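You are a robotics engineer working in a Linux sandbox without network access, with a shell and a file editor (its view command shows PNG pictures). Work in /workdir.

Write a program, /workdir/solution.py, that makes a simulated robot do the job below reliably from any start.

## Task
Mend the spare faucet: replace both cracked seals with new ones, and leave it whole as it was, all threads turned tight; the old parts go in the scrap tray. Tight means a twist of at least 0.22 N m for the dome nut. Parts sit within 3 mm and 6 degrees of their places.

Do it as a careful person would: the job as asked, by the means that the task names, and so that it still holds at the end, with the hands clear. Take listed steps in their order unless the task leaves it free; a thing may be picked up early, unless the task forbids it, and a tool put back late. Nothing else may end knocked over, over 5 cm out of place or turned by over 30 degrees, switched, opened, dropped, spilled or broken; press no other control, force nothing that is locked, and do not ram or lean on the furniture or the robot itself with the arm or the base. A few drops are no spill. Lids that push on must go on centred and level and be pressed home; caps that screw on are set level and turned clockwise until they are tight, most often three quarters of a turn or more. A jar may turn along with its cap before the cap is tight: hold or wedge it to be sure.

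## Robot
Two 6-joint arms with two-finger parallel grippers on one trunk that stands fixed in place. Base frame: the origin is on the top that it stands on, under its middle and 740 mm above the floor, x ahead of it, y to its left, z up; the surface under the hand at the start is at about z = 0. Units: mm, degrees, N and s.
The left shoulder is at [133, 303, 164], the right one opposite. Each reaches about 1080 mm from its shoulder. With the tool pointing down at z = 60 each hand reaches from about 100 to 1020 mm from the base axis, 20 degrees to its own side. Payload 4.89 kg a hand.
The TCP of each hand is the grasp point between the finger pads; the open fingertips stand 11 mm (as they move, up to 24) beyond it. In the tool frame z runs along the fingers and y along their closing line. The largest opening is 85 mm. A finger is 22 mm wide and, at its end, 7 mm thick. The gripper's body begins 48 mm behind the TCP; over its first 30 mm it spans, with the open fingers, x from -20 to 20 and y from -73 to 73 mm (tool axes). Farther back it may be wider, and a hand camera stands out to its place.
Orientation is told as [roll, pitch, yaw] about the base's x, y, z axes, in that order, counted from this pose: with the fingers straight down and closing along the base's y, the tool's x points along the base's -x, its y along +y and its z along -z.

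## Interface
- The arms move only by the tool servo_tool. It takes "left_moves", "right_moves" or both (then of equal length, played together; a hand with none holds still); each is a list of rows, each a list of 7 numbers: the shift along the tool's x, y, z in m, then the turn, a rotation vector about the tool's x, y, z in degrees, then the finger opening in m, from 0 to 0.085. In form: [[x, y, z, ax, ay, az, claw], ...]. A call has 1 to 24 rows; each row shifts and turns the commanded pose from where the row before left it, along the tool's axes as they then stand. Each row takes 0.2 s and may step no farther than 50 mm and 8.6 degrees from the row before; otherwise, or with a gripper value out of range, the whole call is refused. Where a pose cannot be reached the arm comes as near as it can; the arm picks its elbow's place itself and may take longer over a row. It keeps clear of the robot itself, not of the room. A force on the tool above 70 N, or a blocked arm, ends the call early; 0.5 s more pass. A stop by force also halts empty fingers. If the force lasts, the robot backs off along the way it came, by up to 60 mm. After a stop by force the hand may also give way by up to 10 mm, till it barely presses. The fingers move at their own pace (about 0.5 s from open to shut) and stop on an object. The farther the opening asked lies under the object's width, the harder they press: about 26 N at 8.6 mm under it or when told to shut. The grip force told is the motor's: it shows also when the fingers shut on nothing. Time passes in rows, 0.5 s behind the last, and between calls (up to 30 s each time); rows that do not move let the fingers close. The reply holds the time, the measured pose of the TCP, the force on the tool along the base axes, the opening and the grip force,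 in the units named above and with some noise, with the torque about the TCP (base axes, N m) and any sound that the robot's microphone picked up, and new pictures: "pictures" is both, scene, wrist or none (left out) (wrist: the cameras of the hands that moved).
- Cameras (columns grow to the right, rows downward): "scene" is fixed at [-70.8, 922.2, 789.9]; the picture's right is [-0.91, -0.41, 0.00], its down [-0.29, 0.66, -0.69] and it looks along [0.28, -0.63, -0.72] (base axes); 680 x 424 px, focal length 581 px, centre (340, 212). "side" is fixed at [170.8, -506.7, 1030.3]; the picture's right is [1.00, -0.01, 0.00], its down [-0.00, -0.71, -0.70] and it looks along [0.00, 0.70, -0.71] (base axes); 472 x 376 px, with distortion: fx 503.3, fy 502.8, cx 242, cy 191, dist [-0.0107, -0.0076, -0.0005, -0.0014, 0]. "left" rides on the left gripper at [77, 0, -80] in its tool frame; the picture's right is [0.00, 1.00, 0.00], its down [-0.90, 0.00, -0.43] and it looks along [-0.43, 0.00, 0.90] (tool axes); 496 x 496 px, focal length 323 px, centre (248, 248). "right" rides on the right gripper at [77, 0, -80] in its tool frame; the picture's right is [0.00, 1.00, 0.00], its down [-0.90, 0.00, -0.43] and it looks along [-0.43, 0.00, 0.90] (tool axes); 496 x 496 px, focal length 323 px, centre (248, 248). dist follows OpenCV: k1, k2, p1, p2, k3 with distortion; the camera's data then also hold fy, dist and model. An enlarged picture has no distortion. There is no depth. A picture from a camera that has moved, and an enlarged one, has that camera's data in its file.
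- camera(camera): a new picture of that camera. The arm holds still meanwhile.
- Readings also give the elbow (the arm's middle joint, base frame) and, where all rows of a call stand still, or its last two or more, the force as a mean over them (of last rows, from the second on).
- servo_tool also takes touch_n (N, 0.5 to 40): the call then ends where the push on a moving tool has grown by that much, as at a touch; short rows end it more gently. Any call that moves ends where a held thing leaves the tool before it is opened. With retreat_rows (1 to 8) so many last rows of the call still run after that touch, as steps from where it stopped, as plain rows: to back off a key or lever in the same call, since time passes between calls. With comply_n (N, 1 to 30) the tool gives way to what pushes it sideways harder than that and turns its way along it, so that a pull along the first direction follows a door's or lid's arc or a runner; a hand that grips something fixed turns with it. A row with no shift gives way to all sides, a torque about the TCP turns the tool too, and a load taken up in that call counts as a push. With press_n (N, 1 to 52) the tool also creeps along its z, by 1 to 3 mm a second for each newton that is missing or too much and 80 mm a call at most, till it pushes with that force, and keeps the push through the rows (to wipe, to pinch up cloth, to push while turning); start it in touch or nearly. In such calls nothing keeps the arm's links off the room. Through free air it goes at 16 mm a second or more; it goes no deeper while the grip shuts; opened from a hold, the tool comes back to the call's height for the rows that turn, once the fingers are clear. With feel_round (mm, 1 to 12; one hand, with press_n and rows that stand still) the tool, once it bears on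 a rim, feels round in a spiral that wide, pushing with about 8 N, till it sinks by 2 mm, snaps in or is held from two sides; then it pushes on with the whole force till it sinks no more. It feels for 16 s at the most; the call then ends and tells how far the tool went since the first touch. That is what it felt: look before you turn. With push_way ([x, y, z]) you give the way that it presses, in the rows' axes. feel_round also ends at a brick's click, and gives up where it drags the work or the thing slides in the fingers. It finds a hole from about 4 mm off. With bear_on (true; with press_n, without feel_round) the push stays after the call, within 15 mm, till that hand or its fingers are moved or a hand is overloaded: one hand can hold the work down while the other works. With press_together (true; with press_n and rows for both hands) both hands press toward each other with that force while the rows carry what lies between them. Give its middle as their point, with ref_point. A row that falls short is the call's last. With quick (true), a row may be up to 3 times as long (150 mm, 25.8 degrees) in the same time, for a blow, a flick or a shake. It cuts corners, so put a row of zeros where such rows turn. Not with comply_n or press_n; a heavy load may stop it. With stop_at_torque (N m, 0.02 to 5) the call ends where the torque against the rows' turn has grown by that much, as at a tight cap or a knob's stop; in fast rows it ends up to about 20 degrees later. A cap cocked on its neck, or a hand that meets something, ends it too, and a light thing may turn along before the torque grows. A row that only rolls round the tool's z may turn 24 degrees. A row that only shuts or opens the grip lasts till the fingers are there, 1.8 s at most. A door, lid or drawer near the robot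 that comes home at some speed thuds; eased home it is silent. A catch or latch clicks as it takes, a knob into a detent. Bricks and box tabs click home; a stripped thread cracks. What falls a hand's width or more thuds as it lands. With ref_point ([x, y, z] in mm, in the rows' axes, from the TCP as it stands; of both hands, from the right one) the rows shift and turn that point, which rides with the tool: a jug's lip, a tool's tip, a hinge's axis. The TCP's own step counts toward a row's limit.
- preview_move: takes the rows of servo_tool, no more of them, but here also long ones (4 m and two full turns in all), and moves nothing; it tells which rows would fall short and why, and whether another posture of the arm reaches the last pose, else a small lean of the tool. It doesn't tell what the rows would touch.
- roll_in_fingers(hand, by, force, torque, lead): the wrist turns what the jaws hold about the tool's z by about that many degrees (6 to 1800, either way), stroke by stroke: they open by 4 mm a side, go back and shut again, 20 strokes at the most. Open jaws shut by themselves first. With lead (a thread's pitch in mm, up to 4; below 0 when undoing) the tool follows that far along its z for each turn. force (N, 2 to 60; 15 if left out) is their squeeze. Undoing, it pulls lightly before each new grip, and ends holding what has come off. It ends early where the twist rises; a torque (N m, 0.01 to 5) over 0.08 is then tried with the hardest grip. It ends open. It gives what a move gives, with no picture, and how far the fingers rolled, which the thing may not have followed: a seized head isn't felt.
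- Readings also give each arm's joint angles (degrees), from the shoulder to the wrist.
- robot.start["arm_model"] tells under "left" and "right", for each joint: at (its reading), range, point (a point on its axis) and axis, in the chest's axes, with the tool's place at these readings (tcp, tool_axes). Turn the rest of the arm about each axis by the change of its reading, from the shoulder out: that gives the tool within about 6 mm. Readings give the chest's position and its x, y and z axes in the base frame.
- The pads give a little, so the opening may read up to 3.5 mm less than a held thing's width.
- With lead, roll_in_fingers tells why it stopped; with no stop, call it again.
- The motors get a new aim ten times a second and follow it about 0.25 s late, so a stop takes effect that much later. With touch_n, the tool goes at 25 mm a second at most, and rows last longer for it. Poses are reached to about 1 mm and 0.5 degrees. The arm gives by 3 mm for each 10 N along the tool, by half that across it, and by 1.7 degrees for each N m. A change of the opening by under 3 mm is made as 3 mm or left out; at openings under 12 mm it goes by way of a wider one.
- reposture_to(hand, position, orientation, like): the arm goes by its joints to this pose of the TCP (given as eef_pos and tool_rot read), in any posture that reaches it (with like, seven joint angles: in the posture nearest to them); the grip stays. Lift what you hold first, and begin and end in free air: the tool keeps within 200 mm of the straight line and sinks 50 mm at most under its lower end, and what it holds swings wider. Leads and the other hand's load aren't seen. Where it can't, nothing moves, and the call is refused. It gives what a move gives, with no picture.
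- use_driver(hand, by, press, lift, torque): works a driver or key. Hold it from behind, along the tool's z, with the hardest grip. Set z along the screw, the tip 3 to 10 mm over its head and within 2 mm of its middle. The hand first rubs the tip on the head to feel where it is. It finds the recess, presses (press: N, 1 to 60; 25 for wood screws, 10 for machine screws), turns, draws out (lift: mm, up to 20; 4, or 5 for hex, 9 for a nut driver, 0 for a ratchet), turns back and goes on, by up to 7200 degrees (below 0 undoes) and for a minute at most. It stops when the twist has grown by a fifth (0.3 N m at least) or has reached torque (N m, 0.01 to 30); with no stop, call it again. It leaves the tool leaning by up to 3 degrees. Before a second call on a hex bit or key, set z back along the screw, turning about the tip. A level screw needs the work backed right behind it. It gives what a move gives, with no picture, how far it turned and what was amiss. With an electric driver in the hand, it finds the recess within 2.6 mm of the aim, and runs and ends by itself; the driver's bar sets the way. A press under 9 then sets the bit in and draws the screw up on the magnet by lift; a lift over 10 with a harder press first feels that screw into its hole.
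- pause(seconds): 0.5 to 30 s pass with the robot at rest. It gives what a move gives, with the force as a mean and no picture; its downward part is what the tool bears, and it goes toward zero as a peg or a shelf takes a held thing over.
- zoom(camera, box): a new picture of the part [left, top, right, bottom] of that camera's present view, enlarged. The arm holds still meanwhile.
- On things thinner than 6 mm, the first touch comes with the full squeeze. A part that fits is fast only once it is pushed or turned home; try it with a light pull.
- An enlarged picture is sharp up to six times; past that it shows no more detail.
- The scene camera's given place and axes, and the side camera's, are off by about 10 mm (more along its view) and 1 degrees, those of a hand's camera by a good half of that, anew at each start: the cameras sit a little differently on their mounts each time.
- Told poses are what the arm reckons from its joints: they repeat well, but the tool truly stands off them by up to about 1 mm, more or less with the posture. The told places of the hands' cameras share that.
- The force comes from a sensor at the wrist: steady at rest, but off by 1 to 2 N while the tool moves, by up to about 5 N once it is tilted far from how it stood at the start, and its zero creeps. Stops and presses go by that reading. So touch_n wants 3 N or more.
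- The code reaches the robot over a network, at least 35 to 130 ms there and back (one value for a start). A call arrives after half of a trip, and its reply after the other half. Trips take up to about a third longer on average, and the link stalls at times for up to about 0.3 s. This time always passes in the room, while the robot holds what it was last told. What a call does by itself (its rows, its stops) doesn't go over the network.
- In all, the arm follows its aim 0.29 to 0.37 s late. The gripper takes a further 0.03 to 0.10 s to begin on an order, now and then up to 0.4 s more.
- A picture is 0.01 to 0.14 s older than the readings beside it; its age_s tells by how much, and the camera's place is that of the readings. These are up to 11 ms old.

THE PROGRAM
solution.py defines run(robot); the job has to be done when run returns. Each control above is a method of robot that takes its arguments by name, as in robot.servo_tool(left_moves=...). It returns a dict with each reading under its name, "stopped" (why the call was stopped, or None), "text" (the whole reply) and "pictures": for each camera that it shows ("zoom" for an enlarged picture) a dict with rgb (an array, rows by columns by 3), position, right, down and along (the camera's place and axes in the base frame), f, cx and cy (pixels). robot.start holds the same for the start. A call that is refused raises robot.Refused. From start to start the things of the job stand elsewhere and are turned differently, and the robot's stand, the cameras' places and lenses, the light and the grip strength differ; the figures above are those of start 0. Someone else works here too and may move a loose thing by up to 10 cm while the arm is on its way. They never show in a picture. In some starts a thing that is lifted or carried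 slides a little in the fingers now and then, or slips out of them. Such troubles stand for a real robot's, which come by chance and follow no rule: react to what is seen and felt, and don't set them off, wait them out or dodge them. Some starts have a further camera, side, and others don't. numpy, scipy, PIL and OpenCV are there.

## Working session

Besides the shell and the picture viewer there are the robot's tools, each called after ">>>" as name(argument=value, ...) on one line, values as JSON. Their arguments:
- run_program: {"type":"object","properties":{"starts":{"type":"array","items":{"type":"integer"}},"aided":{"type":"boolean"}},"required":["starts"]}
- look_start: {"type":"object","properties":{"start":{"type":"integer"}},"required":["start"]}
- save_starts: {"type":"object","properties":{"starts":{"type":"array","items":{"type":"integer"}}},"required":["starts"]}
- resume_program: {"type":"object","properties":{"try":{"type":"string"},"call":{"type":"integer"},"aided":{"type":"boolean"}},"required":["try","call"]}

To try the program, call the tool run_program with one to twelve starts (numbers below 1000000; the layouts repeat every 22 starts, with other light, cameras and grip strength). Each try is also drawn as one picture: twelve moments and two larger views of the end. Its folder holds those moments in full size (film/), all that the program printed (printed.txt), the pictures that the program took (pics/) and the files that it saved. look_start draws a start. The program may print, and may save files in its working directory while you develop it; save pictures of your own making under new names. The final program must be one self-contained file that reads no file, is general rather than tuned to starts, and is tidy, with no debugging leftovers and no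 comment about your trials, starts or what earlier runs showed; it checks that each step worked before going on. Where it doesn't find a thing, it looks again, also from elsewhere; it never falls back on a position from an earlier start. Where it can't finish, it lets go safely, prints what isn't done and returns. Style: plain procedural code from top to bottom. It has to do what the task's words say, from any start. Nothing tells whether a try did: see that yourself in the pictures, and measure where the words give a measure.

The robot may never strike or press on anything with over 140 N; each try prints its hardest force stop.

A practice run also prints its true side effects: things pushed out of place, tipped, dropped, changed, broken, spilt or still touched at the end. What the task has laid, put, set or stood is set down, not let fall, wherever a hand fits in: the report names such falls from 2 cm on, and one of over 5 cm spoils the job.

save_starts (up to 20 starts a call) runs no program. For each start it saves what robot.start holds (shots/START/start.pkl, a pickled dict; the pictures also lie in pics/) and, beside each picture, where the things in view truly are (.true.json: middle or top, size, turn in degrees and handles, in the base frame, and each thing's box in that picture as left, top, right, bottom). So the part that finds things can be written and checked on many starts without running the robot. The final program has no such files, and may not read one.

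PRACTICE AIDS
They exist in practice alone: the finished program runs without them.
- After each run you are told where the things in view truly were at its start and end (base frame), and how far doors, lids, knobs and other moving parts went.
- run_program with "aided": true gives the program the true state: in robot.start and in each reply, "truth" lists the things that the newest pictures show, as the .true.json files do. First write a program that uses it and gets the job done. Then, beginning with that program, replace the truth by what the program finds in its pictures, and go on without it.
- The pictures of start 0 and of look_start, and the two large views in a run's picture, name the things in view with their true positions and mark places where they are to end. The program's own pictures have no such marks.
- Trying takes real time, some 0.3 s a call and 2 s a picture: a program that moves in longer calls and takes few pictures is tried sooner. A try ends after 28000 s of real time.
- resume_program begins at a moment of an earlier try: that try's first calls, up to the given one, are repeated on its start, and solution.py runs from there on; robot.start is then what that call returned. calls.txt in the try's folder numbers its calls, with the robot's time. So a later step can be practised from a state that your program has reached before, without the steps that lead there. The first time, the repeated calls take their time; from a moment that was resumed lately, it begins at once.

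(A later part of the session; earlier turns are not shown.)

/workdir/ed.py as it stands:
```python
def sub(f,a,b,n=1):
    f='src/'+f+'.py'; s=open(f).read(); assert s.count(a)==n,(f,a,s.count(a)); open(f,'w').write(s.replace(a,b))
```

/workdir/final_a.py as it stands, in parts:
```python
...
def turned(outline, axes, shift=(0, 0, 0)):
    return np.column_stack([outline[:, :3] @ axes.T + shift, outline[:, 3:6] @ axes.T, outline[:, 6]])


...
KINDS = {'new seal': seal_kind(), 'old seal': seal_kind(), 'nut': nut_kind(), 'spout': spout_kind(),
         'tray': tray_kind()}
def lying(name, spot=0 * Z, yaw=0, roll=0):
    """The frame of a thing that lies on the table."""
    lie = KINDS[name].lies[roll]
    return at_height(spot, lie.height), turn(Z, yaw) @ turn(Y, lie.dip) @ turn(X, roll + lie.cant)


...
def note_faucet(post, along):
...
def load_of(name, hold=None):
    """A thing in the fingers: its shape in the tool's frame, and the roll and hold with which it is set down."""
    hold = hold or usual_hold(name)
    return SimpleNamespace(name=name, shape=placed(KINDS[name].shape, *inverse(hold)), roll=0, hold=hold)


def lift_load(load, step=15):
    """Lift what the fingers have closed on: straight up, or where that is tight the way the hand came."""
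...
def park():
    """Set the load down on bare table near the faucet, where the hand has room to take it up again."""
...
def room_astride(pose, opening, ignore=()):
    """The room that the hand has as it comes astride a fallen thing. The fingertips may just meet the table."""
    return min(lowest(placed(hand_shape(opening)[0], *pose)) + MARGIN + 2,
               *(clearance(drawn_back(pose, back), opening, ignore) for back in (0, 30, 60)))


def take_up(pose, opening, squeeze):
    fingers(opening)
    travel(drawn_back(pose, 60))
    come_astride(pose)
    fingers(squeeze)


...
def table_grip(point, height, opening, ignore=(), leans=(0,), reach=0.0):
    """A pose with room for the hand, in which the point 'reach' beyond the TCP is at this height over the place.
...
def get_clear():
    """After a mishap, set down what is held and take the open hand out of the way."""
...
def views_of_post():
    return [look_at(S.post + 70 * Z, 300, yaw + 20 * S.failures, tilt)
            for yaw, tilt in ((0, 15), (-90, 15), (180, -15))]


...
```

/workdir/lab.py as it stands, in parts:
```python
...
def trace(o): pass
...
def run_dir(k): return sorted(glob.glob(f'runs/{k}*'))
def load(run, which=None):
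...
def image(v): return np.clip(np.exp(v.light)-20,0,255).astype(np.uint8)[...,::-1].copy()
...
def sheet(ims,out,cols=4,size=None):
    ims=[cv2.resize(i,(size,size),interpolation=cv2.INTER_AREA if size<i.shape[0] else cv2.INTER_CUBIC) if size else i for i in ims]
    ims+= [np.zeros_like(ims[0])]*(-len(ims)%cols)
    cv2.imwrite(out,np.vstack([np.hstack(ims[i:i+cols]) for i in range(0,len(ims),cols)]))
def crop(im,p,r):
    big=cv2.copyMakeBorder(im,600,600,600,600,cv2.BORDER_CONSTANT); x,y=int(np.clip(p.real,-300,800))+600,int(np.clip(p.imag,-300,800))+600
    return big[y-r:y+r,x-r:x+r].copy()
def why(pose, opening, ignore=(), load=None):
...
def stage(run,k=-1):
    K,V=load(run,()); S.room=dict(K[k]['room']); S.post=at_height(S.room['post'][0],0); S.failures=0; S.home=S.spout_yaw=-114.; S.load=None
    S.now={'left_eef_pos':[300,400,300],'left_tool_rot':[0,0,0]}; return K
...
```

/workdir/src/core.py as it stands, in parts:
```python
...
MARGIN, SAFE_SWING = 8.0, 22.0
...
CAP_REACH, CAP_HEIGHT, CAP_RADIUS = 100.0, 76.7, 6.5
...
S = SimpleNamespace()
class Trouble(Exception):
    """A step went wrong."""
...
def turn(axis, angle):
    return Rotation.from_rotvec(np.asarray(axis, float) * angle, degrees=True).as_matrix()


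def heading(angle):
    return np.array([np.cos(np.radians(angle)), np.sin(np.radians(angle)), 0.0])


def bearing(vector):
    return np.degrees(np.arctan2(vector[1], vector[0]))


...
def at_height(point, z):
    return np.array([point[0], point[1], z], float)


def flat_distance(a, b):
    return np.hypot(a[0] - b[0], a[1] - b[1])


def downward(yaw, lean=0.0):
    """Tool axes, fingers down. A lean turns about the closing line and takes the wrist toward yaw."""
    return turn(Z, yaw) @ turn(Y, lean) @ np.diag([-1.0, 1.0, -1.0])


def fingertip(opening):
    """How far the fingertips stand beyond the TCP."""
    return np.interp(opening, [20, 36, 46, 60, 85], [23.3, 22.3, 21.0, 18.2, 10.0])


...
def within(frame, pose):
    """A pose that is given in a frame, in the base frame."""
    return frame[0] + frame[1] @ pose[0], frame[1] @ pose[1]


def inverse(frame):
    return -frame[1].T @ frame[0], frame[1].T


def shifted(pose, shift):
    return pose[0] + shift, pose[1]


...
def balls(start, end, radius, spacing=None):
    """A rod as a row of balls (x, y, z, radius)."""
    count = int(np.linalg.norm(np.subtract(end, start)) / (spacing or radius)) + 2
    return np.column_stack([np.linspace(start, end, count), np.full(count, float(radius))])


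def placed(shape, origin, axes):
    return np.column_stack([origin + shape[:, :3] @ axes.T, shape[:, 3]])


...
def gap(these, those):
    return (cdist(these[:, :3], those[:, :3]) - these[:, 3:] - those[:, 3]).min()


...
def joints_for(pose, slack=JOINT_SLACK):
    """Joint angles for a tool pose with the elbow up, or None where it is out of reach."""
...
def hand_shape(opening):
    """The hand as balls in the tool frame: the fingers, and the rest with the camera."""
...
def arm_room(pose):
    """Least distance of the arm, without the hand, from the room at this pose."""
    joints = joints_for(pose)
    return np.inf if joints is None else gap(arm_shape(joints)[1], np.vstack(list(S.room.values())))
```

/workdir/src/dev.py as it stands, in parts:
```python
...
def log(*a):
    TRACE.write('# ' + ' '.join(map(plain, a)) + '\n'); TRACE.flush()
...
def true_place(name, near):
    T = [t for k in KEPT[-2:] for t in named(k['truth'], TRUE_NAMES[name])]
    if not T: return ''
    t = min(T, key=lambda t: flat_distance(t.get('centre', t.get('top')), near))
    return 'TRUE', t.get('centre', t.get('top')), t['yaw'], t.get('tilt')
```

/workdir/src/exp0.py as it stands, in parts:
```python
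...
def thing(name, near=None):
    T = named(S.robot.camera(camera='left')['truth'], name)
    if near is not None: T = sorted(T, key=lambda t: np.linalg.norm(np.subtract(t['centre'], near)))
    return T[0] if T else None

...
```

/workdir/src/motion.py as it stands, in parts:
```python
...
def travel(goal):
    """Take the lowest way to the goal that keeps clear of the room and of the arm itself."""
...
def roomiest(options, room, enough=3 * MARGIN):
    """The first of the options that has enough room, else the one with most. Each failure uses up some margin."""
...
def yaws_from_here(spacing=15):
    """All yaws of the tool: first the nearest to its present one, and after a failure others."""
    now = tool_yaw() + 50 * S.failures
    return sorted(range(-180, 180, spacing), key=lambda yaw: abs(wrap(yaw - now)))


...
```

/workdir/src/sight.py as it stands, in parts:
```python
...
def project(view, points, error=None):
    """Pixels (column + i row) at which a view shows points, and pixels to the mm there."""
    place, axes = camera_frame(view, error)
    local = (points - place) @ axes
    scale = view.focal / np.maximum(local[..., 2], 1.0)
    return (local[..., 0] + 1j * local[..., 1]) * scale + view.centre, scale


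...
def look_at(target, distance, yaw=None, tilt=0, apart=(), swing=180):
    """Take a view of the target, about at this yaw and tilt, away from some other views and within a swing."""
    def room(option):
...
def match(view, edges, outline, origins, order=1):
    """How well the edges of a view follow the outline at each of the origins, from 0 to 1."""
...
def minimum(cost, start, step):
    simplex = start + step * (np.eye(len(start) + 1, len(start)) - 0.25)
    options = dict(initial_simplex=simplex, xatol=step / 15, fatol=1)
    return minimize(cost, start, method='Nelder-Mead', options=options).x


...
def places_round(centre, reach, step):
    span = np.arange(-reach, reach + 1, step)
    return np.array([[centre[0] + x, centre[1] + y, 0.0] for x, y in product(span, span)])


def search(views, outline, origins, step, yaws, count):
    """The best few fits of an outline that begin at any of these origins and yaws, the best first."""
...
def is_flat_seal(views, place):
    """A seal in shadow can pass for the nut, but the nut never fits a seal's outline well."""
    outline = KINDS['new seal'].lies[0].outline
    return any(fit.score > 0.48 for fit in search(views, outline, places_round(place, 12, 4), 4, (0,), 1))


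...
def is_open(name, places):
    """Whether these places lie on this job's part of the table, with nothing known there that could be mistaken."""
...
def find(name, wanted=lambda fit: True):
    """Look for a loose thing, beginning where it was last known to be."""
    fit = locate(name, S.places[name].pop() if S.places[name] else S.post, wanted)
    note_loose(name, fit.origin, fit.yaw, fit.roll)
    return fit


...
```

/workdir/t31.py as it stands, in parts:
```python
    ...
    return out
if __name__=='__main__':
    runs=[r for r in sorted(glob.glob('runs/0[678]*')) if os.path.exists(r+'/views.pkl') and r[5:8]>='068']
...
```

```bash
cd /workdir && for d in runs/088_*; do echo "== ${d##*_}"; grep -E "^# (LANDED|TROUBLE|RETRIEVED|PERCHED)" $d/trace.txt | cut -c3-120 | sed 's/\.0\b//g'; done
```

```text
== start186
LANDED new seal [274, 556, 45] along 35.90 across -18.56 tilt 0
PERCHED new seal 20 [274, 556, 45] 0
RETRIEVED new seal
TROUBLE the arm would touch something [419.9, 562.9, 74]
LANDED new seal [174, 412, 17] along -108.16 across 81.35 tilt 90
LANDED new seal [328, 533, 5] along 12.94 across -72.57 tilt 0
LANDED nut [393, 485, 14] along -35.02 across -137.60 tilt 180
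TROUBLE the arm would touch something [402.1, 605.7, 74.9]
TROUBLE the arm would touch something [419.4, 682.4, 74.2]
== start187
TROUBLE the new seal is not in the fingers [396.6, 270.9, 92.6]
LANDED nut [135, 782, 14] along 162.27 across 120.18 tilt 180
LANDED new seal [254, 680, 45] along 60.26 across 1.19 tilt 0
PERCHED new seal 28 [254, 680, 45] 0
RETRIEVED new seal
LANDED new seal unseen
TROUBLE there is no clear way for the arm [237.9, 781.2, 134.9]
TROUBLE there is no clear way for the arm [237.6, 780.6, 135.1]
TROUBLE there is no clear way for the arm [238, 780.5, 134.8]
TROUBLE there is no clear way for the arm [237.6, 781.2, 134.8]
TROUBLE there is no clear way for the arm [237.5, 781, 134.8]
== start188
TROUBLE the arm would touch something [481.8, 744.9, 73.9]
TROUBLE the arm would touch something [431.5, 622.8, 73.9]
LANDED new seal [245, 582, 45] along 62.40 across 9.83 tilt 0
PERCHED new seal 31 [245, 582, 45] 0
RETRIEVED new seal
TROUBLE the arm would touch something [401.5, 603.7, 74.4]
TROUBLE the nut is not in the fingers [444.9, 847, 23.8]
LANDED new seal [25, 692, 5] along 172.32 across 229.87 tilt 0
TROUBLE there is no clear way for the arm [116.2, 668, 217.8]
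TROUBLE the arm would touch something [528.2, 864.5, 72.9]
TROUBLE there is no clear way for the arm [243.7, 662.3, 323.8]
TROUBLE there is no clear way for the arm [244.3, 661.4, 324.9]
TROUBLE the arm would touch something [427.7, 621.1, 73.8]
TROUBLE there is no clear way for the arm [243.5, 661.4, 324.1]
TROUBLE there is no clear way for the arm [243.5, 661.4, 324.1]
LANDED nut [375, 494, 14] along -25.56 across -120.20 tilt 180
== start189
LANDED new seal [247, 683, 55] along 63.01 across 7.94 tilt 143
PERCHED new seal 24 [247, 683, 55] 143
RETRIEVED new seal
LANDED nut [275, 660, 54] along 39.94 across -20.01 tilt 0
PERCHED nut 33 [275, 660, 54] 0
RETRIEVED nut
LANDED new seal [171, 581, 5] along -38.82 across 84.17 tilt 180
LANDED new seal [230, 659, 45] along 39.05 across 24.99 tilt 180
PERCHED new seal 52 [230, 659, 45] 180
RETRIEVED new seal
LANDED nut [444, 700, 14] along 79.55 across -189.10 tilt 0
LANDED new seal [195, 401, 5] along -218.87 across 60.59 tilt 180
== start190
TROUBLE the arm would touch something [212, 192.4, 74.7]
LANDED nut [335, 584, 14] along 64.11 across -79.84 tilt 180
LANDED new seal [278, 588, 45] along 68.11 across -22.84 tilt 0
PERCHED new seal 28 [278, 588, 45] 0
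TROUBLE the fingers came down on something [278.6, 587.4, 73.4]
TROUBLE the arm would touch something [346.5, 91.5, 74.1]
LANDED nut [273, 577, 64] along 57.11 across -17.84 tilt 0
PERCHED nut 47 [273, 577, 64] 0
TROUBLE the arm would touch something [404.1, 604.4, 74.4]
LANDED new seal [272, 548, 57] along 28.11 across -16.84 tilt 90
PERCHED new seal 61 [272, 548, 57] 90
TROUBLE the fingers came down on something [277.5, 556.7, 95.5]
== start191
TROUBLE the arm would touch something [345.2, 114.8, 73.9]
LANDED nut [275, 565, 54] along 45.48 across -20.77 tilt 180
PERCHED nut 23 [275, 565, 54] 180
RETRIEVED nut
TROUBLE the new seal is not in the fingers [329.2, 239.1, 24.1]
LANDED new seal [139, 791, 17] along 271.91 across 114.51 tilt 90
LANDED nut [361, 573, 14] along 53.21 across -106.80 tilt 0
TROUBLE the arm would touch something [418.3, 561.1, 74.4]
TROUBLE the arm would touch something [427.7, 620.6, 75.3]
TROUBLE the arm would touch something [358.4, 573.7, 73.2]
LANDED new seal [-676, -999, -723] along -1515.49 across 935.19 tilt 90
LANDED new seal [263, 578, 45] along 58.52 across -8.81 tilt 180
PERCHED new seal 68 [263, 578, 45] 180
TROUBLE the fingers came down on something [263.2, 578, 84.6]
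== start192
LANDED new seal [196, 518, 16] along -2.16 across 59.53 tilt 136
PERCHED new seal 20 [196, 518, 16] 136
TROUBLE there is no room for the hand [252.8, 518.5, 121.5]
LANDED nut [245, 564, 54] along 43.86 across 10.54 tilt 180
PERCHED nut 29 [245, 564, 54] 180
RETRIEVED nut
LANDED new seal [278, 564, 45] along 43.87 across -22.46 tilt 0
PERCHED new seal 39 [278, 564, 45] 0
RETRIEVED new seal
TROUBLE the arm would touch something [482.1, 746.8, 74.1]
TROUBLE the nut is not in the fingers [428.7, 620.6, 23.9]
TROUBLE the arm would touch something [532.5, 680.5, 74.4]
LANDED new seal [243, 566, 45] along 45.86 across 12.54 tilt 0
PERCHED new seal 60 [243, 566, 45] 0
RETRIEVED new seal
== start193
LANDED new seal [257, 680, 45] along 59.96 across -1.82 tilt 0
PERCHED new seal 20 [257, 680, 45] 0
RETRIEVED new seal
TROUBLE the nut is not in the fingers [419, 664, 23.8]
LANDED new seal [218, 457, 5] along -163.04 across 37.20 tilt 180
TROUBLE there is no room for the hand [255.6, 389.6, 133.1]
LANDED nut [240, 680, 54] along 59.96 across 15.18 tilt 0
PERCHED nut 41 [240, 680, 54] 0
RETRIEVED nut
TROUBLE there is no room for the hand [219.3, 354.2, 113]
TROUBLE there is no room for the hand [237.3, 381.7, 132.4]
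LANDED nut [325, 705, 14] along 84.95 across -69.82 tilt 180
TROUBLE the new seal is nowhere to be seen [255.8, 389.3, 133.3]
== start194
LANDED new seal [-479, 664, -723] along 44.89 across 734.27 tilt 90
LANDED nut [236, 674, 54] along 53.34 across 19.25 tilt 0
PERCHED nut 24 [236, 674, 54] 0
TROUBLE the fingers came down on something [236, 674.7, 90.2]
LANDED new seal [-1, 931, -735] along 310.86 across 255.69 tilt 180
== start195
LANDED new seal [176, 660, 5] along 40.21 across 78.95 tilt 180
LANDED nut [335, 541, 14] along -79.06 across -79.85 tilt 180
TROUBLE there is no clear way for the arm [231.3, 715.4, 133.2]
TROUBLE there is no clear way for the arm [230.8, 715.2, 132.8]
TROUBLE there is no room for the hand [338.9, 542.9, 84.1]
TROUBLE there is no clear way for the arm [230.8, 714, 131.8]
TROUBLE there is no clear way for the arm [231.4, 714, 131.5]
TROUBLE there is no room for the hand [340.3, 543.9, 84.7]
TROUBLE there is no clear way for the arm [230.6, 715.6, 132]
TROUBLE there is no clear way for the arm [230, 714.9, 131.9]
TROUBLE the nut is not in the fingers [343, 540.2, 35]
TROUBLE there is no clear way for the arm [229.9, 714.5, 133]
TROUBLE there is no clear way for the arm [231.1, 715, 132.8]
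TROUBLE the nut is not in the fingers [356.2, 473.8, 35.8]
== start196
LANDED new seal [251, 575, 45] along 55.05 across 3.50 tilt 0
PERCHED new seal 24 [251, 575, 45] 0
RETRIEVED new seal
LANDED nut [-6, 671, 14] along 151.82 across 260.21 tilt 0
LANDED new seal [269, 568, 45] along 48.00 across -14.47 tilt 0
PERCHED new seal 38 [269, 568, 45] 0
RETRIEVED new seal
LANDED new seal [275, 541, 57] along 20.98 across -20.39 tilt 90
PERCHED new seal 48 [275, 541, 57] 90
RETRIEVED new seal
TROUBLE there is no room for the hand [224, 688.8, 325.1]
TROUBLE the new seal is nowhere to be seen [564.6, 767.3, 304.9]
TROUBLE there is no room for the hand [224.3, 691.6, 324.7]
== start197
LANDED new seal [268, 574, 45] along 53.70 across -13.15 tilt 0
PERCHED new seal 20 [268, 574, 45] 0
RETRIEVED new seal
LANDED nut [267, 578, 54] along 57.70 across -12.16 tilt 0
PERCHED nut 29 [267, 578, 54] 0
RETRIEVED nut
LANDED new seal [266, 547, 57] along 26.70 across -11.10 tilt 90
PERCHED new seal 39 [266, 547, 57] 90
RETRIEVED new seal
TROUBLE the arm would touch something [532.7, 789.2, 26.4]
TROUBLE the arm would touch something [457.1, 639.4, 72.6]
TROUBLE the arm would touch something [417.5, 686, 73]
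LANDED nut [716, 424, 14] along -97.18 across -460.86 tilt 180
TROUBLE there is no room for the hand [592.8, 549.4, 229.8]
```

```bash
cd /workdir && cat > t32.py <<'E'
exec(open('lab.py').read())
import re
def cases():
    out=[]
    for run in run_dir('088'):
        for l in open(run+'/trace.txt'):
            m=re.match(r'# PERCHED (.*) (\d+) (\[.*\]) (\d+)',l)
            if m: out.append((run,m[1],int(m[2]),np.array(eval(m[3])),int(m[4])))
    return out
def prepare(run,i):
    K,V=load(run,range(i,i+6)); S.room=dict(K[i]['room']); S.post=at_height(S.room['post'][0],0)
    f=S.room['faucet']; S.along=heading(bearing(f[1,:3]-f[0,:3])); S.failures=1
    return V[i:i+6]
if __name__=='__main__':
    ims=[]
    for run,name,i,c,tilt in cases():
        V=prepare(run,i)
        v=V[3]; im=cv2.resize(crop(image(v),project(v,c[None])[0][0],80),(220,220),interpolation=cv2.INTER_CUBIC)
        cv2.putText(im,f'{run[-3:]} {i} {name[-4:]}',(2,14),0,0.5,(0,255,255),1); ims.append(im)
    sheet(ims,'o.png',6)
E
python t32.py; grep -B6 "TROUBLE the nut is not" runs/088_start188/trace.txt runs/088_start192/trace.txt runs/088_start193/trace.txt -h | cut -c1-170
```

```text
# located nut [445.9, 847.1, 0.0] 0.00 0 0.61 [TRUE, [446.00, 847.00, 14.00], -48.00, 0]
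505.0 p[424.7, 811.6, 158.3] r[0.3, -4.4, 60.2] F[-1.0, 0.5, 0.4] T[-0.09, -0.14, 0.0] w60.5/0.1 q-61.5 e[-0.8, 0.5, -0.5]  
506.7 p[445.1, 847.2, 82.8] r[0.2, 0.1, 60.2] F[-0.5, 0.1, 0.9] T[-0.03, -0.08, 0.05] w60.5/0.0 q-61.4 e[-0.8, 0.1, -0.7]  
507.6 p[445.0, 847.3, 55.6] r[0.2, 0.0, 60.2] F[-0.8, 0.2, 0.8] T[-0.05, -0.13, 0.05] w60.5/0.1 q-61.4 e[-0.9, 0.2, 0.1]  
509.6 p[444.9, 847.2, 23.1] r[0.2, 0.0, 60.2] F[-0.8, 0.3, 1.1] T[-0.06, -0.11, 0.02] w60.5/0.0 q-61.4 e[-1.0, 0.1, -0.4] {'touch_n': 5} 
510.9 p[444.9, 847.0, 23.8] r[0.1, 0.0, 60.2] F[-0.8, -0.6, 2.2] T[-0.05, -0.18, 0.02] w25.6/0.0 q-61.4 e[-1.0, -0.1, 0.3]  
# TROUBLE the nut is not in the fingers [444.9, 847.0, 23.8]
--
# located nut [428.5, 620.7, 0.0] 0.00 0 0.60 [TRUE, [428.00, 621.00, 14.00], -35.00, 180]
615.1 p[412.3, 592.4, 158.7] r[-0.2, -4.5, 59.9] F[1.1, 0.7, 0.7] T[-0.08, 0.17, 0.0] w60.1/0.0 q-45.4 e[0.2, -0.2, -0.1]  
616.9 p[428.9, 621.3, 83.5] r[0.1, 0.0, 59.8] F[1.3, 0.0, 0.9] T[0.0, 0.18, 0.01] w60.1/0.1 q-47.1 e[0.4, 0.6, 0.0]  
617.9 p[428.6, 621.0, 55.7] r[0.1, 0.0, 59.8] F[0.7, 0.3, 1.0] T[-0.03, 0.09, 0.02] w60.1/0.0 q-47.1 e[0.1, 0.3, 0.2]  
620.1 p[428.9, 620.8, 23.4] r[0.1, 0.0, 59.8] F[1.2, 0.1, 0.9] T[-0.01, 0.16, 0.02] w60.1/0.0 q-47.1 e[0.4, 0.1, -0.1] {'touch_n': 5} 
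621.3 p[428.7, 620.6, 23.9] r[0.1, 0.0, 59.8] F[1.2, -1.1, 3.3] T[0.08, 0.2, -0.02] w24.9/0.4 q-47.2 e[0.2, -0.1, 0.4]  
# TROUBLE the nut is not in the fingers [428.7, 620.6, 23.9]
--
# located nut [419.2, 663.6, 0.0] 0.00 0 0.48 [TRUE, [420.00, 664.00, 14.00], 27.00, 0]
360.7 p[398.3, 703.4, 159.2] r[0.0, -4.4, -60.0] F[0.4, -0.5, 0.4] T[0.08, 0.02, -0.01] w60.0/0.1 q-59.9 e[0.2, 0.3, 0.4]  
362.3 p[419.0, 664.2, 83.7] r[-0.1, 0.0, -60.0] F[0.9, -0.1, 0.8] T[0.02, 0.11, 0.02] w60.0/0.0 q-52.2 e[-0.2, 0.6, 0.2]  
363.2 p[419.0, 664.3, 55.1] r[-0.1, 0.0, -60.0] F[0.8, -0.2, 0.5] T[0.03, 0.09, 0.05] w60.0/0.0 q-52.2 e[-0.2, 0.7, -0.4]  
365.2 p[419.0, 664.1, 23.0] r[-0.1, 0.0, -60.0] F[1.0, -0.6, 0.2] T[0.08, 0.13, 0.03] w60.0/0.0 q-52.2 e[-0.2, 0.5, -0.5] {'touch_n': 5} 
366.3 p[419.0, 664.0, 23.8] r[0.0, 0.0, -60.0] F[1.2, -0.4, 2.5] T[0.01, 0.16, 0.01] w25.2/0.1 q-52.2 e[-0.2, 0.4, 0.3]  
# TROUBLE the nut is not in the fingers [419.0, 664.0, 23.8]
```

View /workdir/o.png

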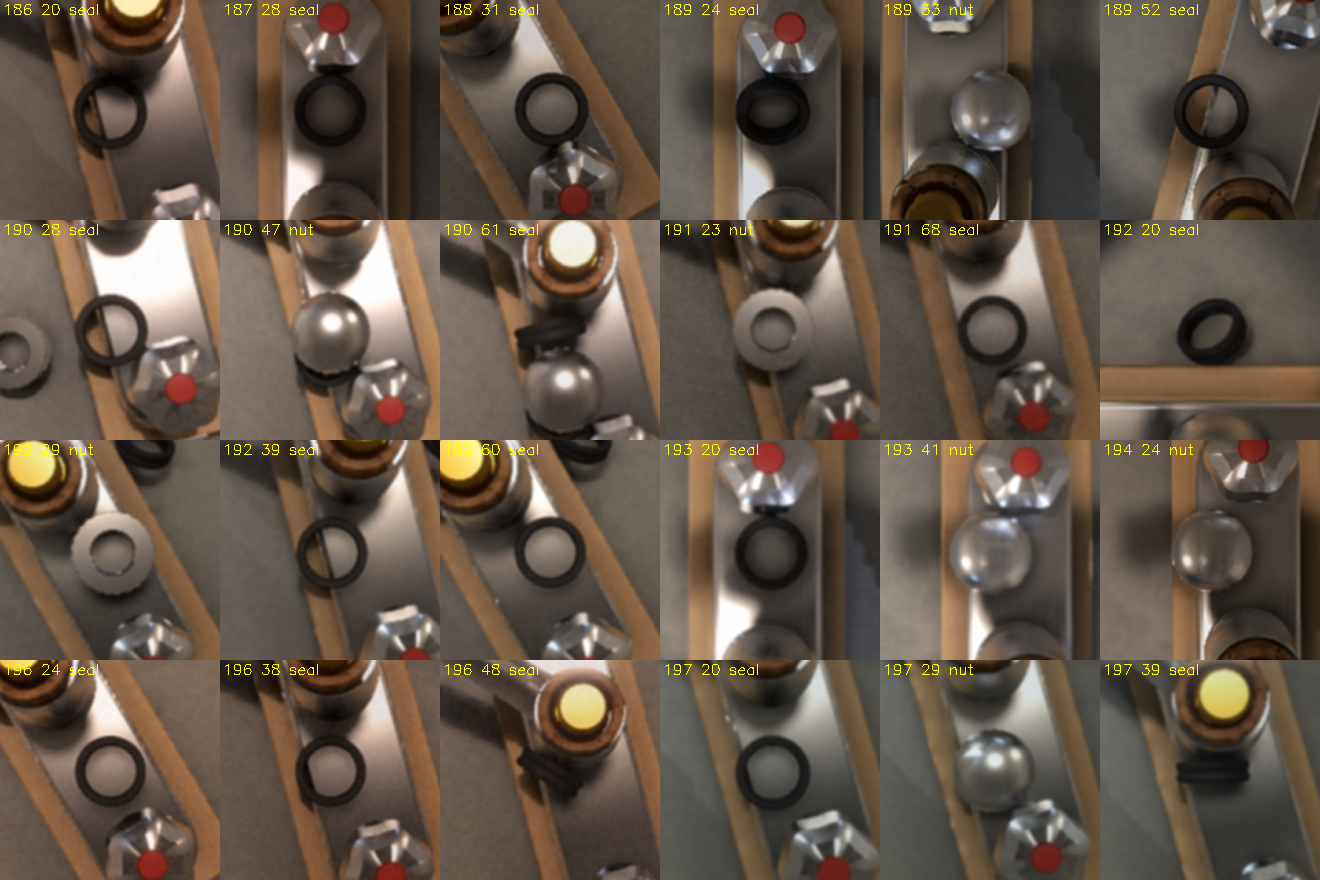

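```bash
cd /workdir && cat > t33.py <<'E'
exec(open('t32.py').read().replace("__name__=='__main__'","0"))
from multiprocessing import Pool
DECK=40.
def on_deck(places,name):
    along,across=np.abs((places-S.post)@turn(Z,bearing(S.along)))[:,:2].T
    keep=35 if name=='nut' else 22
    return (across<30)&(np.hypot(along,across)>keep)&(np.hypot(along-CAP_REACH,across)>keep+6)&(along<CAP_REACH)
def fits_on_deck(name,views,centre,reach):
    kind=KINDS[name]; o=places_round(centre,reach,3); o=o[on_deck(o,name)]+DECK*Z; fits=[]
    for roll,lie in kind.lies.items():
        foot,axes=lying(name,roll=roll); outline=turned(lie.outline,axes,foot)
        for fit in search(views,outline,o,3,range(0,360,15) if roll==90 else (0,),3):
            fit.roll=roll; fit.worth=fit.score/lie.score
            fit.middle=fit.origin+turn(Z,fit.yaw)@(foot+axes@kind.grip)
            if on_deck(fit.middle[None],name)[0]: fits.append(fit)
    return sorted(fits,key=lambda f:-f.worth)
def job(case):
    run,name,i,c,tilt=case; V=prepare(run,i); out=f'{run[-3:]} {i} {name[-4:]} t{tilt:3d} z{c[2]:.0f}'
    for vs,cc,r in ((V[:3],S.post,99),(V[3:],c,18)):
        F=fits_on_deck(name,vs,cc,r) if c[2]>30 else []
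        good=[f for f in F if flat_distance(f.middle,c)<10][:1]; bad=[f for f in F if flat_distance(f.middle,c)>25][:1]
        out+=' | '+' '.join(f'r{f.roll} s{f.score:.2f} w{f.worth:.2f} e{flat_distance(f.middle,c):.1f}' for f in good)+' / '+' '.join(f'r{f.roll} s{f.score:.2f} w{f.worth:.2f}' for f in bad)
    other='nut' if name!='nut' else 'new seal'
    F=[f for f in fits_on_deck(other,V[:3],S.post,99) if flat_distance(f.middle,c)>25][:1]
    return out+' | '+other[-4:]+' '+' '.join(f'r{f.roll} w{f.worth:.2f}' for f in F)
if __name__=='__main__':
    print(*Pool(2).map(job,cases()),sep='\n')
E
time python t33.py
```

```text
186 20 seal t  0 z45 | r0 s0.51 w1.60 e0.8 / r90 s0.32 w0.76 | r0 s0.42 w1.32 e0.8 / r90 s0.08 w0.18 | nut r0 w0.80
187 28 seal t  0 z45 | r0 s0.71 w2.22 e0.4 / r90 s0.24 w0.57 | r0 s0.67 w2.09 e0.4 /  | nut r90 w0.62
188 31 seal t  0 z45 | r0 s0.57 w1.78 e1.0 / r90 s0.25 w0.61 | r0 s0.51 w1.60 e0.7 /  | nut r0 w0.68
189 24 seal t143 z55 | r0 s0.53 w1.65 e0.6 / r90 s0.24 w0.57 | r0 s0.39 w1.22 e0.4 / r90 s0.24 w0.57 | nut r0 w0.66
189 33 nut t  0 z54 | r0 s0.53 w1.97 e0.9 / r90 s0.23 w0.66 | r0 s0.47 w1.73 e0.1 / r90 s0.13 w0.39 | seal r90 w0.59
189 52 seal t180 z45 | r0 s0.66 w2.07 e0.2 / r0 s0.22 w0.68 | r0 s0.72 w2.25 e0.5 /  | nut r90 w0.68
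190 28 seal t  0 z45 | r0 s0.58 w1.80 e1.5 / r90 s0.30 w0.72 | r0 s0.50 w1.56 e0.7 /  | nut r0 w0.89
190 47 nut t  0 z64 | r0 s0.44 w1.61 e3.1 / r0 s0.23 w0.86 | r0 s0.32 w1.20 e0.9 /  | seal r90 w0.73
190 61 seal t 90 z57 |  / r90 s0.31 w0.74 | r90 s0.40 w0.94 e0.6 /  | nut r0 w1.72
191 23 nut t180 z54 | r0 s0.27 w0.99 e1.7 / r0 s0.19 w0.72 | r180 s0.40 w0.96 e1.5 /  | seal r90 w0.73
191 68 seal t180 z45 | r0 s0.55 w1.73 e1.4 / r90 s0.28 w0.67 | r0 s0.48 w1.50 e1.3 /  | nut r0 w0.69
192 20 seal t136 z16 |  /  |  /  | nut r0 w0.87
192 29 nut t180 z54 | r0 s0.33 w1.23 e3.9 / r0 s0.22 w0.83 | r180 s0.49 w1.16 e0.2 /  | seal r90 w0.72
192 39 seal t  0 z45 | r0 s0.61 w1.91 e0.3 / r90 s0.31 w0.73 | r0 s0.49 w1.53 e0.7 / r0 s0.13 w0.40 | nut r0 w0.85
192 60 seal t  0 z45 | r0 s0.59 w1.85 e0.6 / r90 s0.30 w0.71 | r0 s0.53 w1.65 e0.6 / r0 s0.16 w0.51 | nut r0 w0.81
193 20 seal t  0 z45 | r0 s0.76 w2.36 e1.0 / r90 s0.25 w0.60 | r0 s0.67 w2.11 e0.9 /  | nut r0 w0.37
193 41 nut t  0 z54 | r0 s0.54 w1.98 e0.7 / r90 s0.20 w0.60 | r0 s0.48 w1.76 e0.7 / r90 s0.13 w0.37 | seal r90 w0.57
194 24 nut t  0 z54 | r0 s0.55 w2.03 e0.7 / r90 s0.24 w0.70 | r0 s0.59 w2.20 e0.5 /  | seal r90 w0.69
196 24 seal t  0 z45 | r0 s0.59 w1.85 e1.0 / r90 s0.29 w0.68 | r0 s0.52 w1.64 e0.3 / r0 s0.15 w0.47 | nut r0 w0.85
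196 38 seal t  0 z45 | r0 s0.55 w1.73 e0.7 / r90 s0.28 w0.67 | r0 s0.41 w1.29 e0.5 / r0 s0.12 w0.37 | nut r0 w0.79
196 48 seal t 90 z57 | r90 s0.55 w1.32 e0.5 / r90 s0.28 w0.66 | r90 s0.40 w0.95 e0.9 /  | nut r0 w0.76
197 20 seal t  0 z45 | r0 s0.75 w2.34 e1.1 / r0 s0.24 w0.75 | r0 s0.60 w1.89 e1.0 /  | nut r0 w1.15
197 29 nut t  0 z54 | r0 s0.49 w1.83 e1.2 / r0 s0.32 w1.17 | r0 s0.57 w2.12 e1.2 /  | seal r90 w0.76
197 39 seal t 90 z57 | r90 s0.62 w1.47 e1.0 / r0 s0.25 w0.78 | r90 s0.57 w1.35 e0.4 / r90 s0.14 w0.34 | nut r0 w1.24
real	0m16.274s
user	0m31.204s
sys	0m0.518s
```

```bash
cd /workdir && cp old4/sight.py src/sight.py && cp old4/core.py src/core.py && python - <<'E'
from ed import sub
sub('sight','''            for fit in sightings(name, close, rough.origin, 6 * KINDS[name].step, rolls)[:1]:
                fit.views = close
''','''            for fit in sightings(name, close, rough.origin, 6 * KINDS[name].step, rolls)[:1]:
                if name == 'nut' and is_flat_seal(close, fit.origin):
                    break
                fit.views = close
''')
sub('sight','''def darkest(views, origin):''','''def is_flat_seal(views, place):
    """A seal in shadow can pass for the nut, but the nut never fits a seal's outline well."""
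    outline = KINDS['new seal'].lies[0].outline
    return any(fit.score > 0.48 for fit in search(views, outline, places_round(place, 12, 4), 4, (0,), 1))


def darkest(views, origin):''')
sub('sight','''def sightings(name, views, centre, reach, rolls=(0,)):
    """The places within reach of the centre at which the views show such a thing, the likeliest first."""
    kind, fits = KINDS[name], []
    origins = places_round(centre, reach, kind.step)
    origins = origins[is_open(name, origins)]
    for roll in rolls if len(origins) else ():
''','''def on_deck(name, places):
    """Whether a seal or the nut has room at these places on the faucet's deck, between the post and a handle."""
    along, across, _ = np.abs((places - S.post) @ turn(Z, bearing(S.along))).T
    apart = np.minimum(np.hypot(along, across), np.hypot(CAP_REACH - along, across) - 6)
    return (along < CAP_REACH) & (across < 30) & (apart > (35 if name == 'nut' else 22))


def fits_at(name, views, origins, rolls, count):
    """The best fits of a thing that lies at one of these rolls near one of the origins, the likeliest first."""
    kind, fits = KINDS[name], []
    for roll in rolls if len(origins) else ():
''')
sub('sight','''        for fit in search(views, outline, origins, kind.step, yaws, 3 + int(reach / 30)):
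''','''        for fit in search(views, outline, origins, kind.step, yaws, count):
''')
sub('sight','''    fits.sort(key=lambda fit: -fit.worth - 0.6 * (fit.roll != 0 and name == 'nut'))
''','''    return sorted(fits, key=lambda fit: -fit.worth - 0.6 * (fit.roll != 0 and name == 'nut'))


def sightings(name, views, centre, reach, rolls=(0,)):
    """The places on the table, within reach of the centre, at which the views show such a thing."""
    origins = places_round(centre, reach, KINDS[name].step)
    fits = fits_at(name, views, origins[is_open(name, origins)], rolls, 3 + int(reach / 30))
''')
sub('sight','''def may_be_fallen_spout(frame):''','''def views_of_post():
    return [look_at(S.post + 70 * Z, 300, yaw + 20 * S.failures, tilt)
            for yaw, tilt in ((0, 15), (-90, 15), (180, -15))]


def spot_on_deck(name):
    """The fit of a seal or the nut that lies on the faucet's deck, or None."""
    def best(views, centre, reach):
        origins = places_round(centre, reach, 3) + DECK * Z
        fits = fits_at(name, views, origins[on_deck(name, origins)], KINDS[name].lies, 3)
        log('  deck', name, [(f.origin[:2].round().tolist(), round(float(f.yaw)), f.roll, round(float(f.worth), 2)) for f in fits[:3]], true_place(name, S.post))  # DEV
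        return next((fit for fit in fits if fit.worth > 0.9 and on_deck(name, fit.middle[None])[0]), None)
    views = views_of_post()
    rough = best(views, S.post, CAP_REACH)
    return rough and best(views + [look_at(rough.middle, 250, apart=views)], rough.middle, 12)


def may_be_fallen_spout(frame):''')
sub('task','''def views_of_post():
    return [look_at(S.post + 70 * Z, 300, yaw + 20 * S.failures, tilt)
            for yaw, tilt in ((0, 15), (-90, 15), (180, -15))]


''','')
sub('core','''CAP_REACH, CAP_HEIGHT, CAP_RADIUS = 100.0, 76.7, 6.5''','''DECK, CAP_REACH, CAP_HEIGHT, CAP_RADIUS = 40.0, 100.0, 76.7, 6.5''')
sub('things','''    """The frame of a thing that lies on the table."""
    lie = KINDS[name].lies[roll]
    return at_height(spot, lie.height), ''','''    """The frame of a thing that lies at this spot."""
    lie = KINDS[name].lies[roll]
    return spot + lie.height * Z, ''')
sub('things','''    handles = [balls(post + s * along + 35 * Z, post + s * along + 55 * Z, 27) for s in (-CAP_REACH, CAP_REACH)]
''','''    S.handles = np.vstack([balls(post + s * along + 35 * Z, post + s * along + 55 * Z, 27)
                           for s in (-CAP_REACH, CAP_REACH)])
''')
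sub('things','''np.vstack([*board, *handles, deck])''','''np.vstack([*board, S.handles, deck])''')
sub('task','''def find_upright(name, wanted=lambda fit: True):
    for _ in range(5):
''','''def take_off_deck(name, fit):
    """Take up a seal or the nut that has fallen onto the faucet's deck, and set it on the table as it lay."""
    def astride(axes):
        tips = max(DECK + 3 + 8 * np.hypot(*axes[:2, 2]), middle[2] - 8)
        return at_height(middle, tips) - fingertip(36) * axes[:, 2], axes

    def room(pose):
        hand = placed(np.vstack(hand_shape(kind.opening)), *pose)
        return min(room_astride(pose, kind.opening, ('faucet',)), gap(hand, S.handles) + MARGIN / 2)
    kind, frame = KINDS[name], lying(name, fit.origin, fit.yaw, fit.roll)
    middle = frame[0] + frame[1] @ kind.grip
    options = [downward(yaw, lean) for lean in (0, 15, -15, 30, -30) for yaw in yaws_from_here(10)]
    pose = roomiest([astride(axes) for axes in options if abs(axes[:, 1] @ frame[1][:, 2]) < 0.3], room, 12)
    take_up(pose, kind.opening, kind.squeeze)
    load = load_of(name, within(inverse(frame), pose))
    load.roll = fit.roll
    lift_load(load, 10)
    park()


def find_upright(name, wanted=lambda fit: True):
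    """Find a loose thing and have it lie upright on the table. After a mishap the faucet's deck is seen to first."""
    if S.failures and name != 'spout':
        try:
            fit = spot_on_deck(name)
            if fit:
                take_off_deck(name, fit)
        except Trouble:
            log('deck trouble')  # DEV
            get_clear()
    for _ in range(5):
''')
sub('task','''        return find('nut')
''','''        return find_upright('nut')
''')
E
grep -n "lying(" src/*.py | grep -v exp; grep -n "# " runs/088_start196/trace.txt | tail -22 | cut -c1-200; grep -n "# " runs/088_start195/trace.txt | grep -A14 "LANDED nut" | cut -c1-200 | head -40
```

```text
src/sight.py:183:    foot, axes = lying(name, fit.origin, fit.yaw, fit.roll)
src/sight.py:227:        foot, axes = lying(name, roll=roll)
src/task.py:64:        frame = lying(load.name, *option, load.roll)
src/task.py:78:    lay_down(within(lying(load.name, spot, yaw, load.roll), load.hold), 24)
src/task.py:106:        return within(lying(name, fit.origin, yaw, fit.roll), hold_on(name, side * tilt - fit.roll, flip, lean))
src/task.py:132:    kind, frame = KINDS[name], lying(name, fit.origin, fit.yaw, fit.roll)
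src/task.py:407:    pose = within(lying('nut', fit.origin, first), usual_hold('nut'))
src/task.py:651:        frame = lying('spout', fit.origin, fit.yaw)
src/task.py:719:    lift_load(load_of(name, within(inverse(lying(name, fit.origin, tool_yaw())), S.aim)), 20)
src/things.py:87:def lying(name, spot=0 * Z, yaw=0, roll=0):
src/things.py:97:        S.room[name] = placed(KINDS[name].shape, *lying(name, spot, yaw, roll))
474:#   sight nut [[[342.00, 429.00], 39, 90, 0.27, 1, 1], [[341.00, 441.00], 31, 90, 0.27, 1, 1], [[347.00, 430.00], 208, 90, 0.27, 1, 1]]
475:#   sight nut [[[4.00, 668.00], 231, 90, 0.20, 1, 1], [[-8.00, 678.00], 72, 90, 0.20, 1, 1], [[-5.00, 665.00], 0, 180, 0.22, 1, 1]]
476:# located nut [-6.2, 673.7, 0.0] 0.00 0 0.28 [TRUE, [-6.00, 671.00, 14.00], 126.00, 0]
477:# TROUBLE there is no room for the hand [224.0, 688.8, 325.1]
479:# view 55 [536.1, 682.6, 234.9]
480:#   sight new seal [[[501.00, 662.00], 119, 90, 0.70, 1, 1], [[517.00, 675.00], 298, 90, 0.42, 1, 1], [[508.00, 672.00], 0, 0, 0.19, 0, 1]]
482:# view 56 [535.9, 681.9, 170.6]
484:# view 57 [469.3, 643.9, 169.4]
485:#   sight new seal [[[501.00, 662.00], 119, 90, 0.69, 0, 1], [[519.00, 672.00], 298, 90, 0.34, 0, 1], [[511.00, 668.00], 0, 0, 0.25, 1, 1]]
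487:# view 58 [461.9, 640.4, 323.7]
488:#   sight new seal [[[501.00, 662.00], 119, 90, 0.56, 1, 1], [[508.00, 666.00], 0, 0, 0.29, 0, 1], [[516.00, 674.00], 307, 90, 0.34, 1, 1]]
490:# view 59 [535.8, 681.5, 169.5]
492:# view 60 [469.3, 644.4, 168.9]
493:#   sight new seal [[[510.00, 667.00], 298, 90, 0.65, 0, 1], [[501.00, 662.00], 118, 90, 0.65, 0, 1], [[512.00, 668.00], 0, 0, 0.24, 1, 1]]
495:# view 61 [564.6, 767.3, 304.9]
496:#   sight new seal [[[501.00, 662.00], 120, 90, 0.53, 1, 1], [[506.00, 666.00], 0, 0, 0.30, 0, 1], [[381.00, 439.00], 0, 0, 0.25, 0, 1]]
497:# TROUBLE the new seal is nowhere to be seen [564.6, 767.3, 304.9]
499:# view 62 [224.3, 691.6, 324.7]
500:#   sight nut [[[342.00, 427.00], 39, 90, 0.26, 1, 1], [[339.00, 441.00], 30, 90, 0.26, 1, 1], [[348.00, 428.00], 211, 90, 0.25, 1, 1]]
501:#   sight nut [[[-7.00, 678.00], 69, 90, 0.21, 1, 1], [[6.00, 669.00], 232, 90, 0.20, 1, 1], [[8.00, 688.00], 47, 90, 0.16, 1, 1]]
502:# located nut [-3.4, 670.7, 0.0] 0.00 0 0.27 [TRUE, [-6.00, 671.00, 14.00], 126.00, 0]
503:# TROUBLE there is no room for the hand [224.3, 691.6, 324.7]
287:# LANDED nut [335.0, 541.0, 14.0] along -79.06 across -79.85 tilt 180
289:# view 29 [211.0, 659.4, 233.5]
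290:#   sight new seal [[[176.00, 660.00], 0, 0, 0.73, 1, 1], [[263.00, 456.00], 35, 90, 0.40, 0, 1], [[333.00, 553.00], 151, 90, 0.37, 0, 1]]
292:# view 30 [211.3, 661.0, 150.1]
295:# view 31 [231.2, 715.4, 133.1]
296:#   sight new seal [[[176.00, 660.00], 0, 0, 0.64, 1, 1], [[184.00, 668.00], 151, 90, 0.38, 0, 1], [[201.00, 659.00], 89, 90, 0.18, 0, 0]]
297:# located new seal [176.8, 660.8, 0.0] 0.00 0 0.64 [TRUE, [176.00, 660.00, 5.00], 66.00, 180]
299:# TROUBLE there is no clear way for the arm [231.3, 715.4, 133.2]
304:# view 32 [193.7, 631.0, 234.6]
305:#   sight new seal [[[176.00, 660.00], 0, 0, 0.79, 1, 1], [[359.00, 512.00], 33, 90, 0.40, 0, 1], [[364.00, 503.00], 210, 90, 0.40, 0, 1]]
307:# view 33 [193.1, 630.5, 150.4]
310:# view 34 [230.8, 715.2, 132.8]
311:#   sight new seal [[[176.00, 660.00], 0, 0, 0.66, 1, 1], [[185.00, 667.00], 151, 90, 0.42, 0, 1], [[200.00, 657.00], 88, 90, 0.19, 0, 1]]
312:# located new seal [176.8, 660.5, 0.0] 0.00 0 0.66 [TRUE, [176.00, 660.00, 5.00], 66.00, 180]
314:# TROUBLE there is no clear way for the arm [230.8, 715.2, 132.8]
```

```bash
cd /workdir && cat > t34.py <<'E'
exec(open('lab.py').read())
import traceback
class Done(Exception): pass
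def follow(poses,**o):
    if min(arm_room(pose) for pose in poses) < min(0, arm_room(S.aim)) - 2: raise Trouble('arm would touch')
    S.aim=poses[-1]; return False
def check_load(): pass
def stage2(run,k):
    K=stage(run,k); f=S.room['faucet']; note_faucet(S.post,heading(bearing(f[1,:3]-f[0,:3])))
    S.aim=K[k]['pose']; S.opening=48; S.places=defaultdict(list)
    S.now={'left_eef_pos':S.aim[0],'left_tool_rot':Rotation.from_matrix(S.aim[1]@downward(0)).as_euler('xyz',degrees=True)}
    return K
if __name__=='__main__':
    for run,k,p in (('runs/088_start195',31,[176.8,660.8,0]),('runs/088_start193',37,[218,457,0]),('runs/088_start192',25,[196,518,0])):
        for f in range(6):
            stage2(run,k); S.failures=f
            try:
                pose=table_grip(np.array(p,float),5,48,(),(0,15,25,35,45),fingertip(30)-5)
                pose=shifted(pose,11*np.hypot(*pose[1][:2,2])*Z)
                print(run[-3:],f,pose[0],pose[1][:,2],why(pose,48),why(shifted(pose,75*Z),48),np.round(joints_for(pose)),np.round(joints_for(S.aim)),end=' ')
                travel(shifted(pose,75*Z)); print('ok')
            except Trouble as t: print(run[-3:],f,t)
E
python t34.py
```

```text
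195 0 [164.7 664.   25.3] [ 0.7 -0.2 -0.7] ([('spout/shoulder', 14), ('faucet/hand', 16), ('faucet/shoulder', 32)], -129) ([('spout/shoulder', 14), ('self', 24), ('faucet/shoulder', 32)], -129) [-129.   -4.  151.  108.   65.   27.] [-76.  -5. 125. 103. 100. 150.] 195 0 there is no clear way for the arm
195 1 [164.7 664.   25.3] [ 0.7 -0.2 -0.7] ([('spout/shoulder', 14), ('faucet/hand', 16), ('faucet/shoulder', 32)], -129) ([('spout/shoulder', 14), ('self', 24), ('faucet/shoulder', 32)], -129) [-129.   -4.  151.  108.   65.   27.] [-76.  -5. 125. 103. 100. 150.] 195 1 there is no clear way for the arm
195 2 [164.7 664.   25.3] [ 0.7 -0.2 -0.7] ([('spout/shoulder', 14), ('faucet/hand', 16), ('faucet/shoulder', 32)], -129) ([('spout/shoulder', 14), ('self', 24), ('faucet/shoulder', 32)], -129) [-129.   -4.  151.  108.   65.   27.] [-76.  -5. 125. 103. 100. 150.] 195 2 there is no clear way for the arm
195 3 [164.7 664.   25.3] [ 0.7 -0.2 -0.7] ([('spout/shoulder', 14), ('faucet/hand', 16), ('faucet/shoulder', 32)], -129) ([('spout/shoulder', 14), ('self', 24), ('faucet/shoulder', 32)], -129) [-129.   -4.  151.  108.   65.   27.] [-76.  -5. 125. 103. 100. 150.] 195 3 there is no clear way for the arm
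195 4 [164.7 664.   25.3] [ 0.7 -0.2 -0.7] ([('spout/shoulder', 14), ('faucet/hand', 16), ('faucet/shoulder', 32)], -129) ([('spout/shoulder', 14), ('self', 24), ('faucet/shoulder', 32)], -129) [-129.   -4.  151.  108.   65.   27.] [-76.  -5. 125. 103. 100. 150.] 195 4 there is no clear way for the arm
195 5 [164.7 664.   25.3] [ 0.7 -0.2 -0.7] ([('spout/shoulder', 14), ('faucet/hand', 16), ('faucet/shoulder', 32)], -129) ([('spout/shoulder', 14), ('self', 24), ('faucet/shoulder', 32)], -129) [-129.   -4.  151.  108.   65.   27.] [-76.  -5. 125. 103. 100. 150.] 195 5 there is no clear way for the arm
193 0 there is no room for the hand
193 1 there is no room for the hand
193 2 there is no room for the hand
193 3 there is no room for the hand
193 4 there is no room for the hand
193 5 there is no room for the hand
192 0 there is no room for the hand
192 1 there is no room for the hand
192 2 there is no room for the hand
192 3 there is no room for the hand
192 4 there is no room for the hand
192 5 [196.  530.5  25.3] [-0.  -0.7 -0.7] ([('faucet/hand', -17), ('post/hand', -2), ('self', 7)], -90) ([('post/hand', -1), ('faucet/shoulder', 14), ('self', 20)], -90) [-90.  -2. 147. 100.  90.   0.] [-47. -27. 143. 102. 104. 134.] ok
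```

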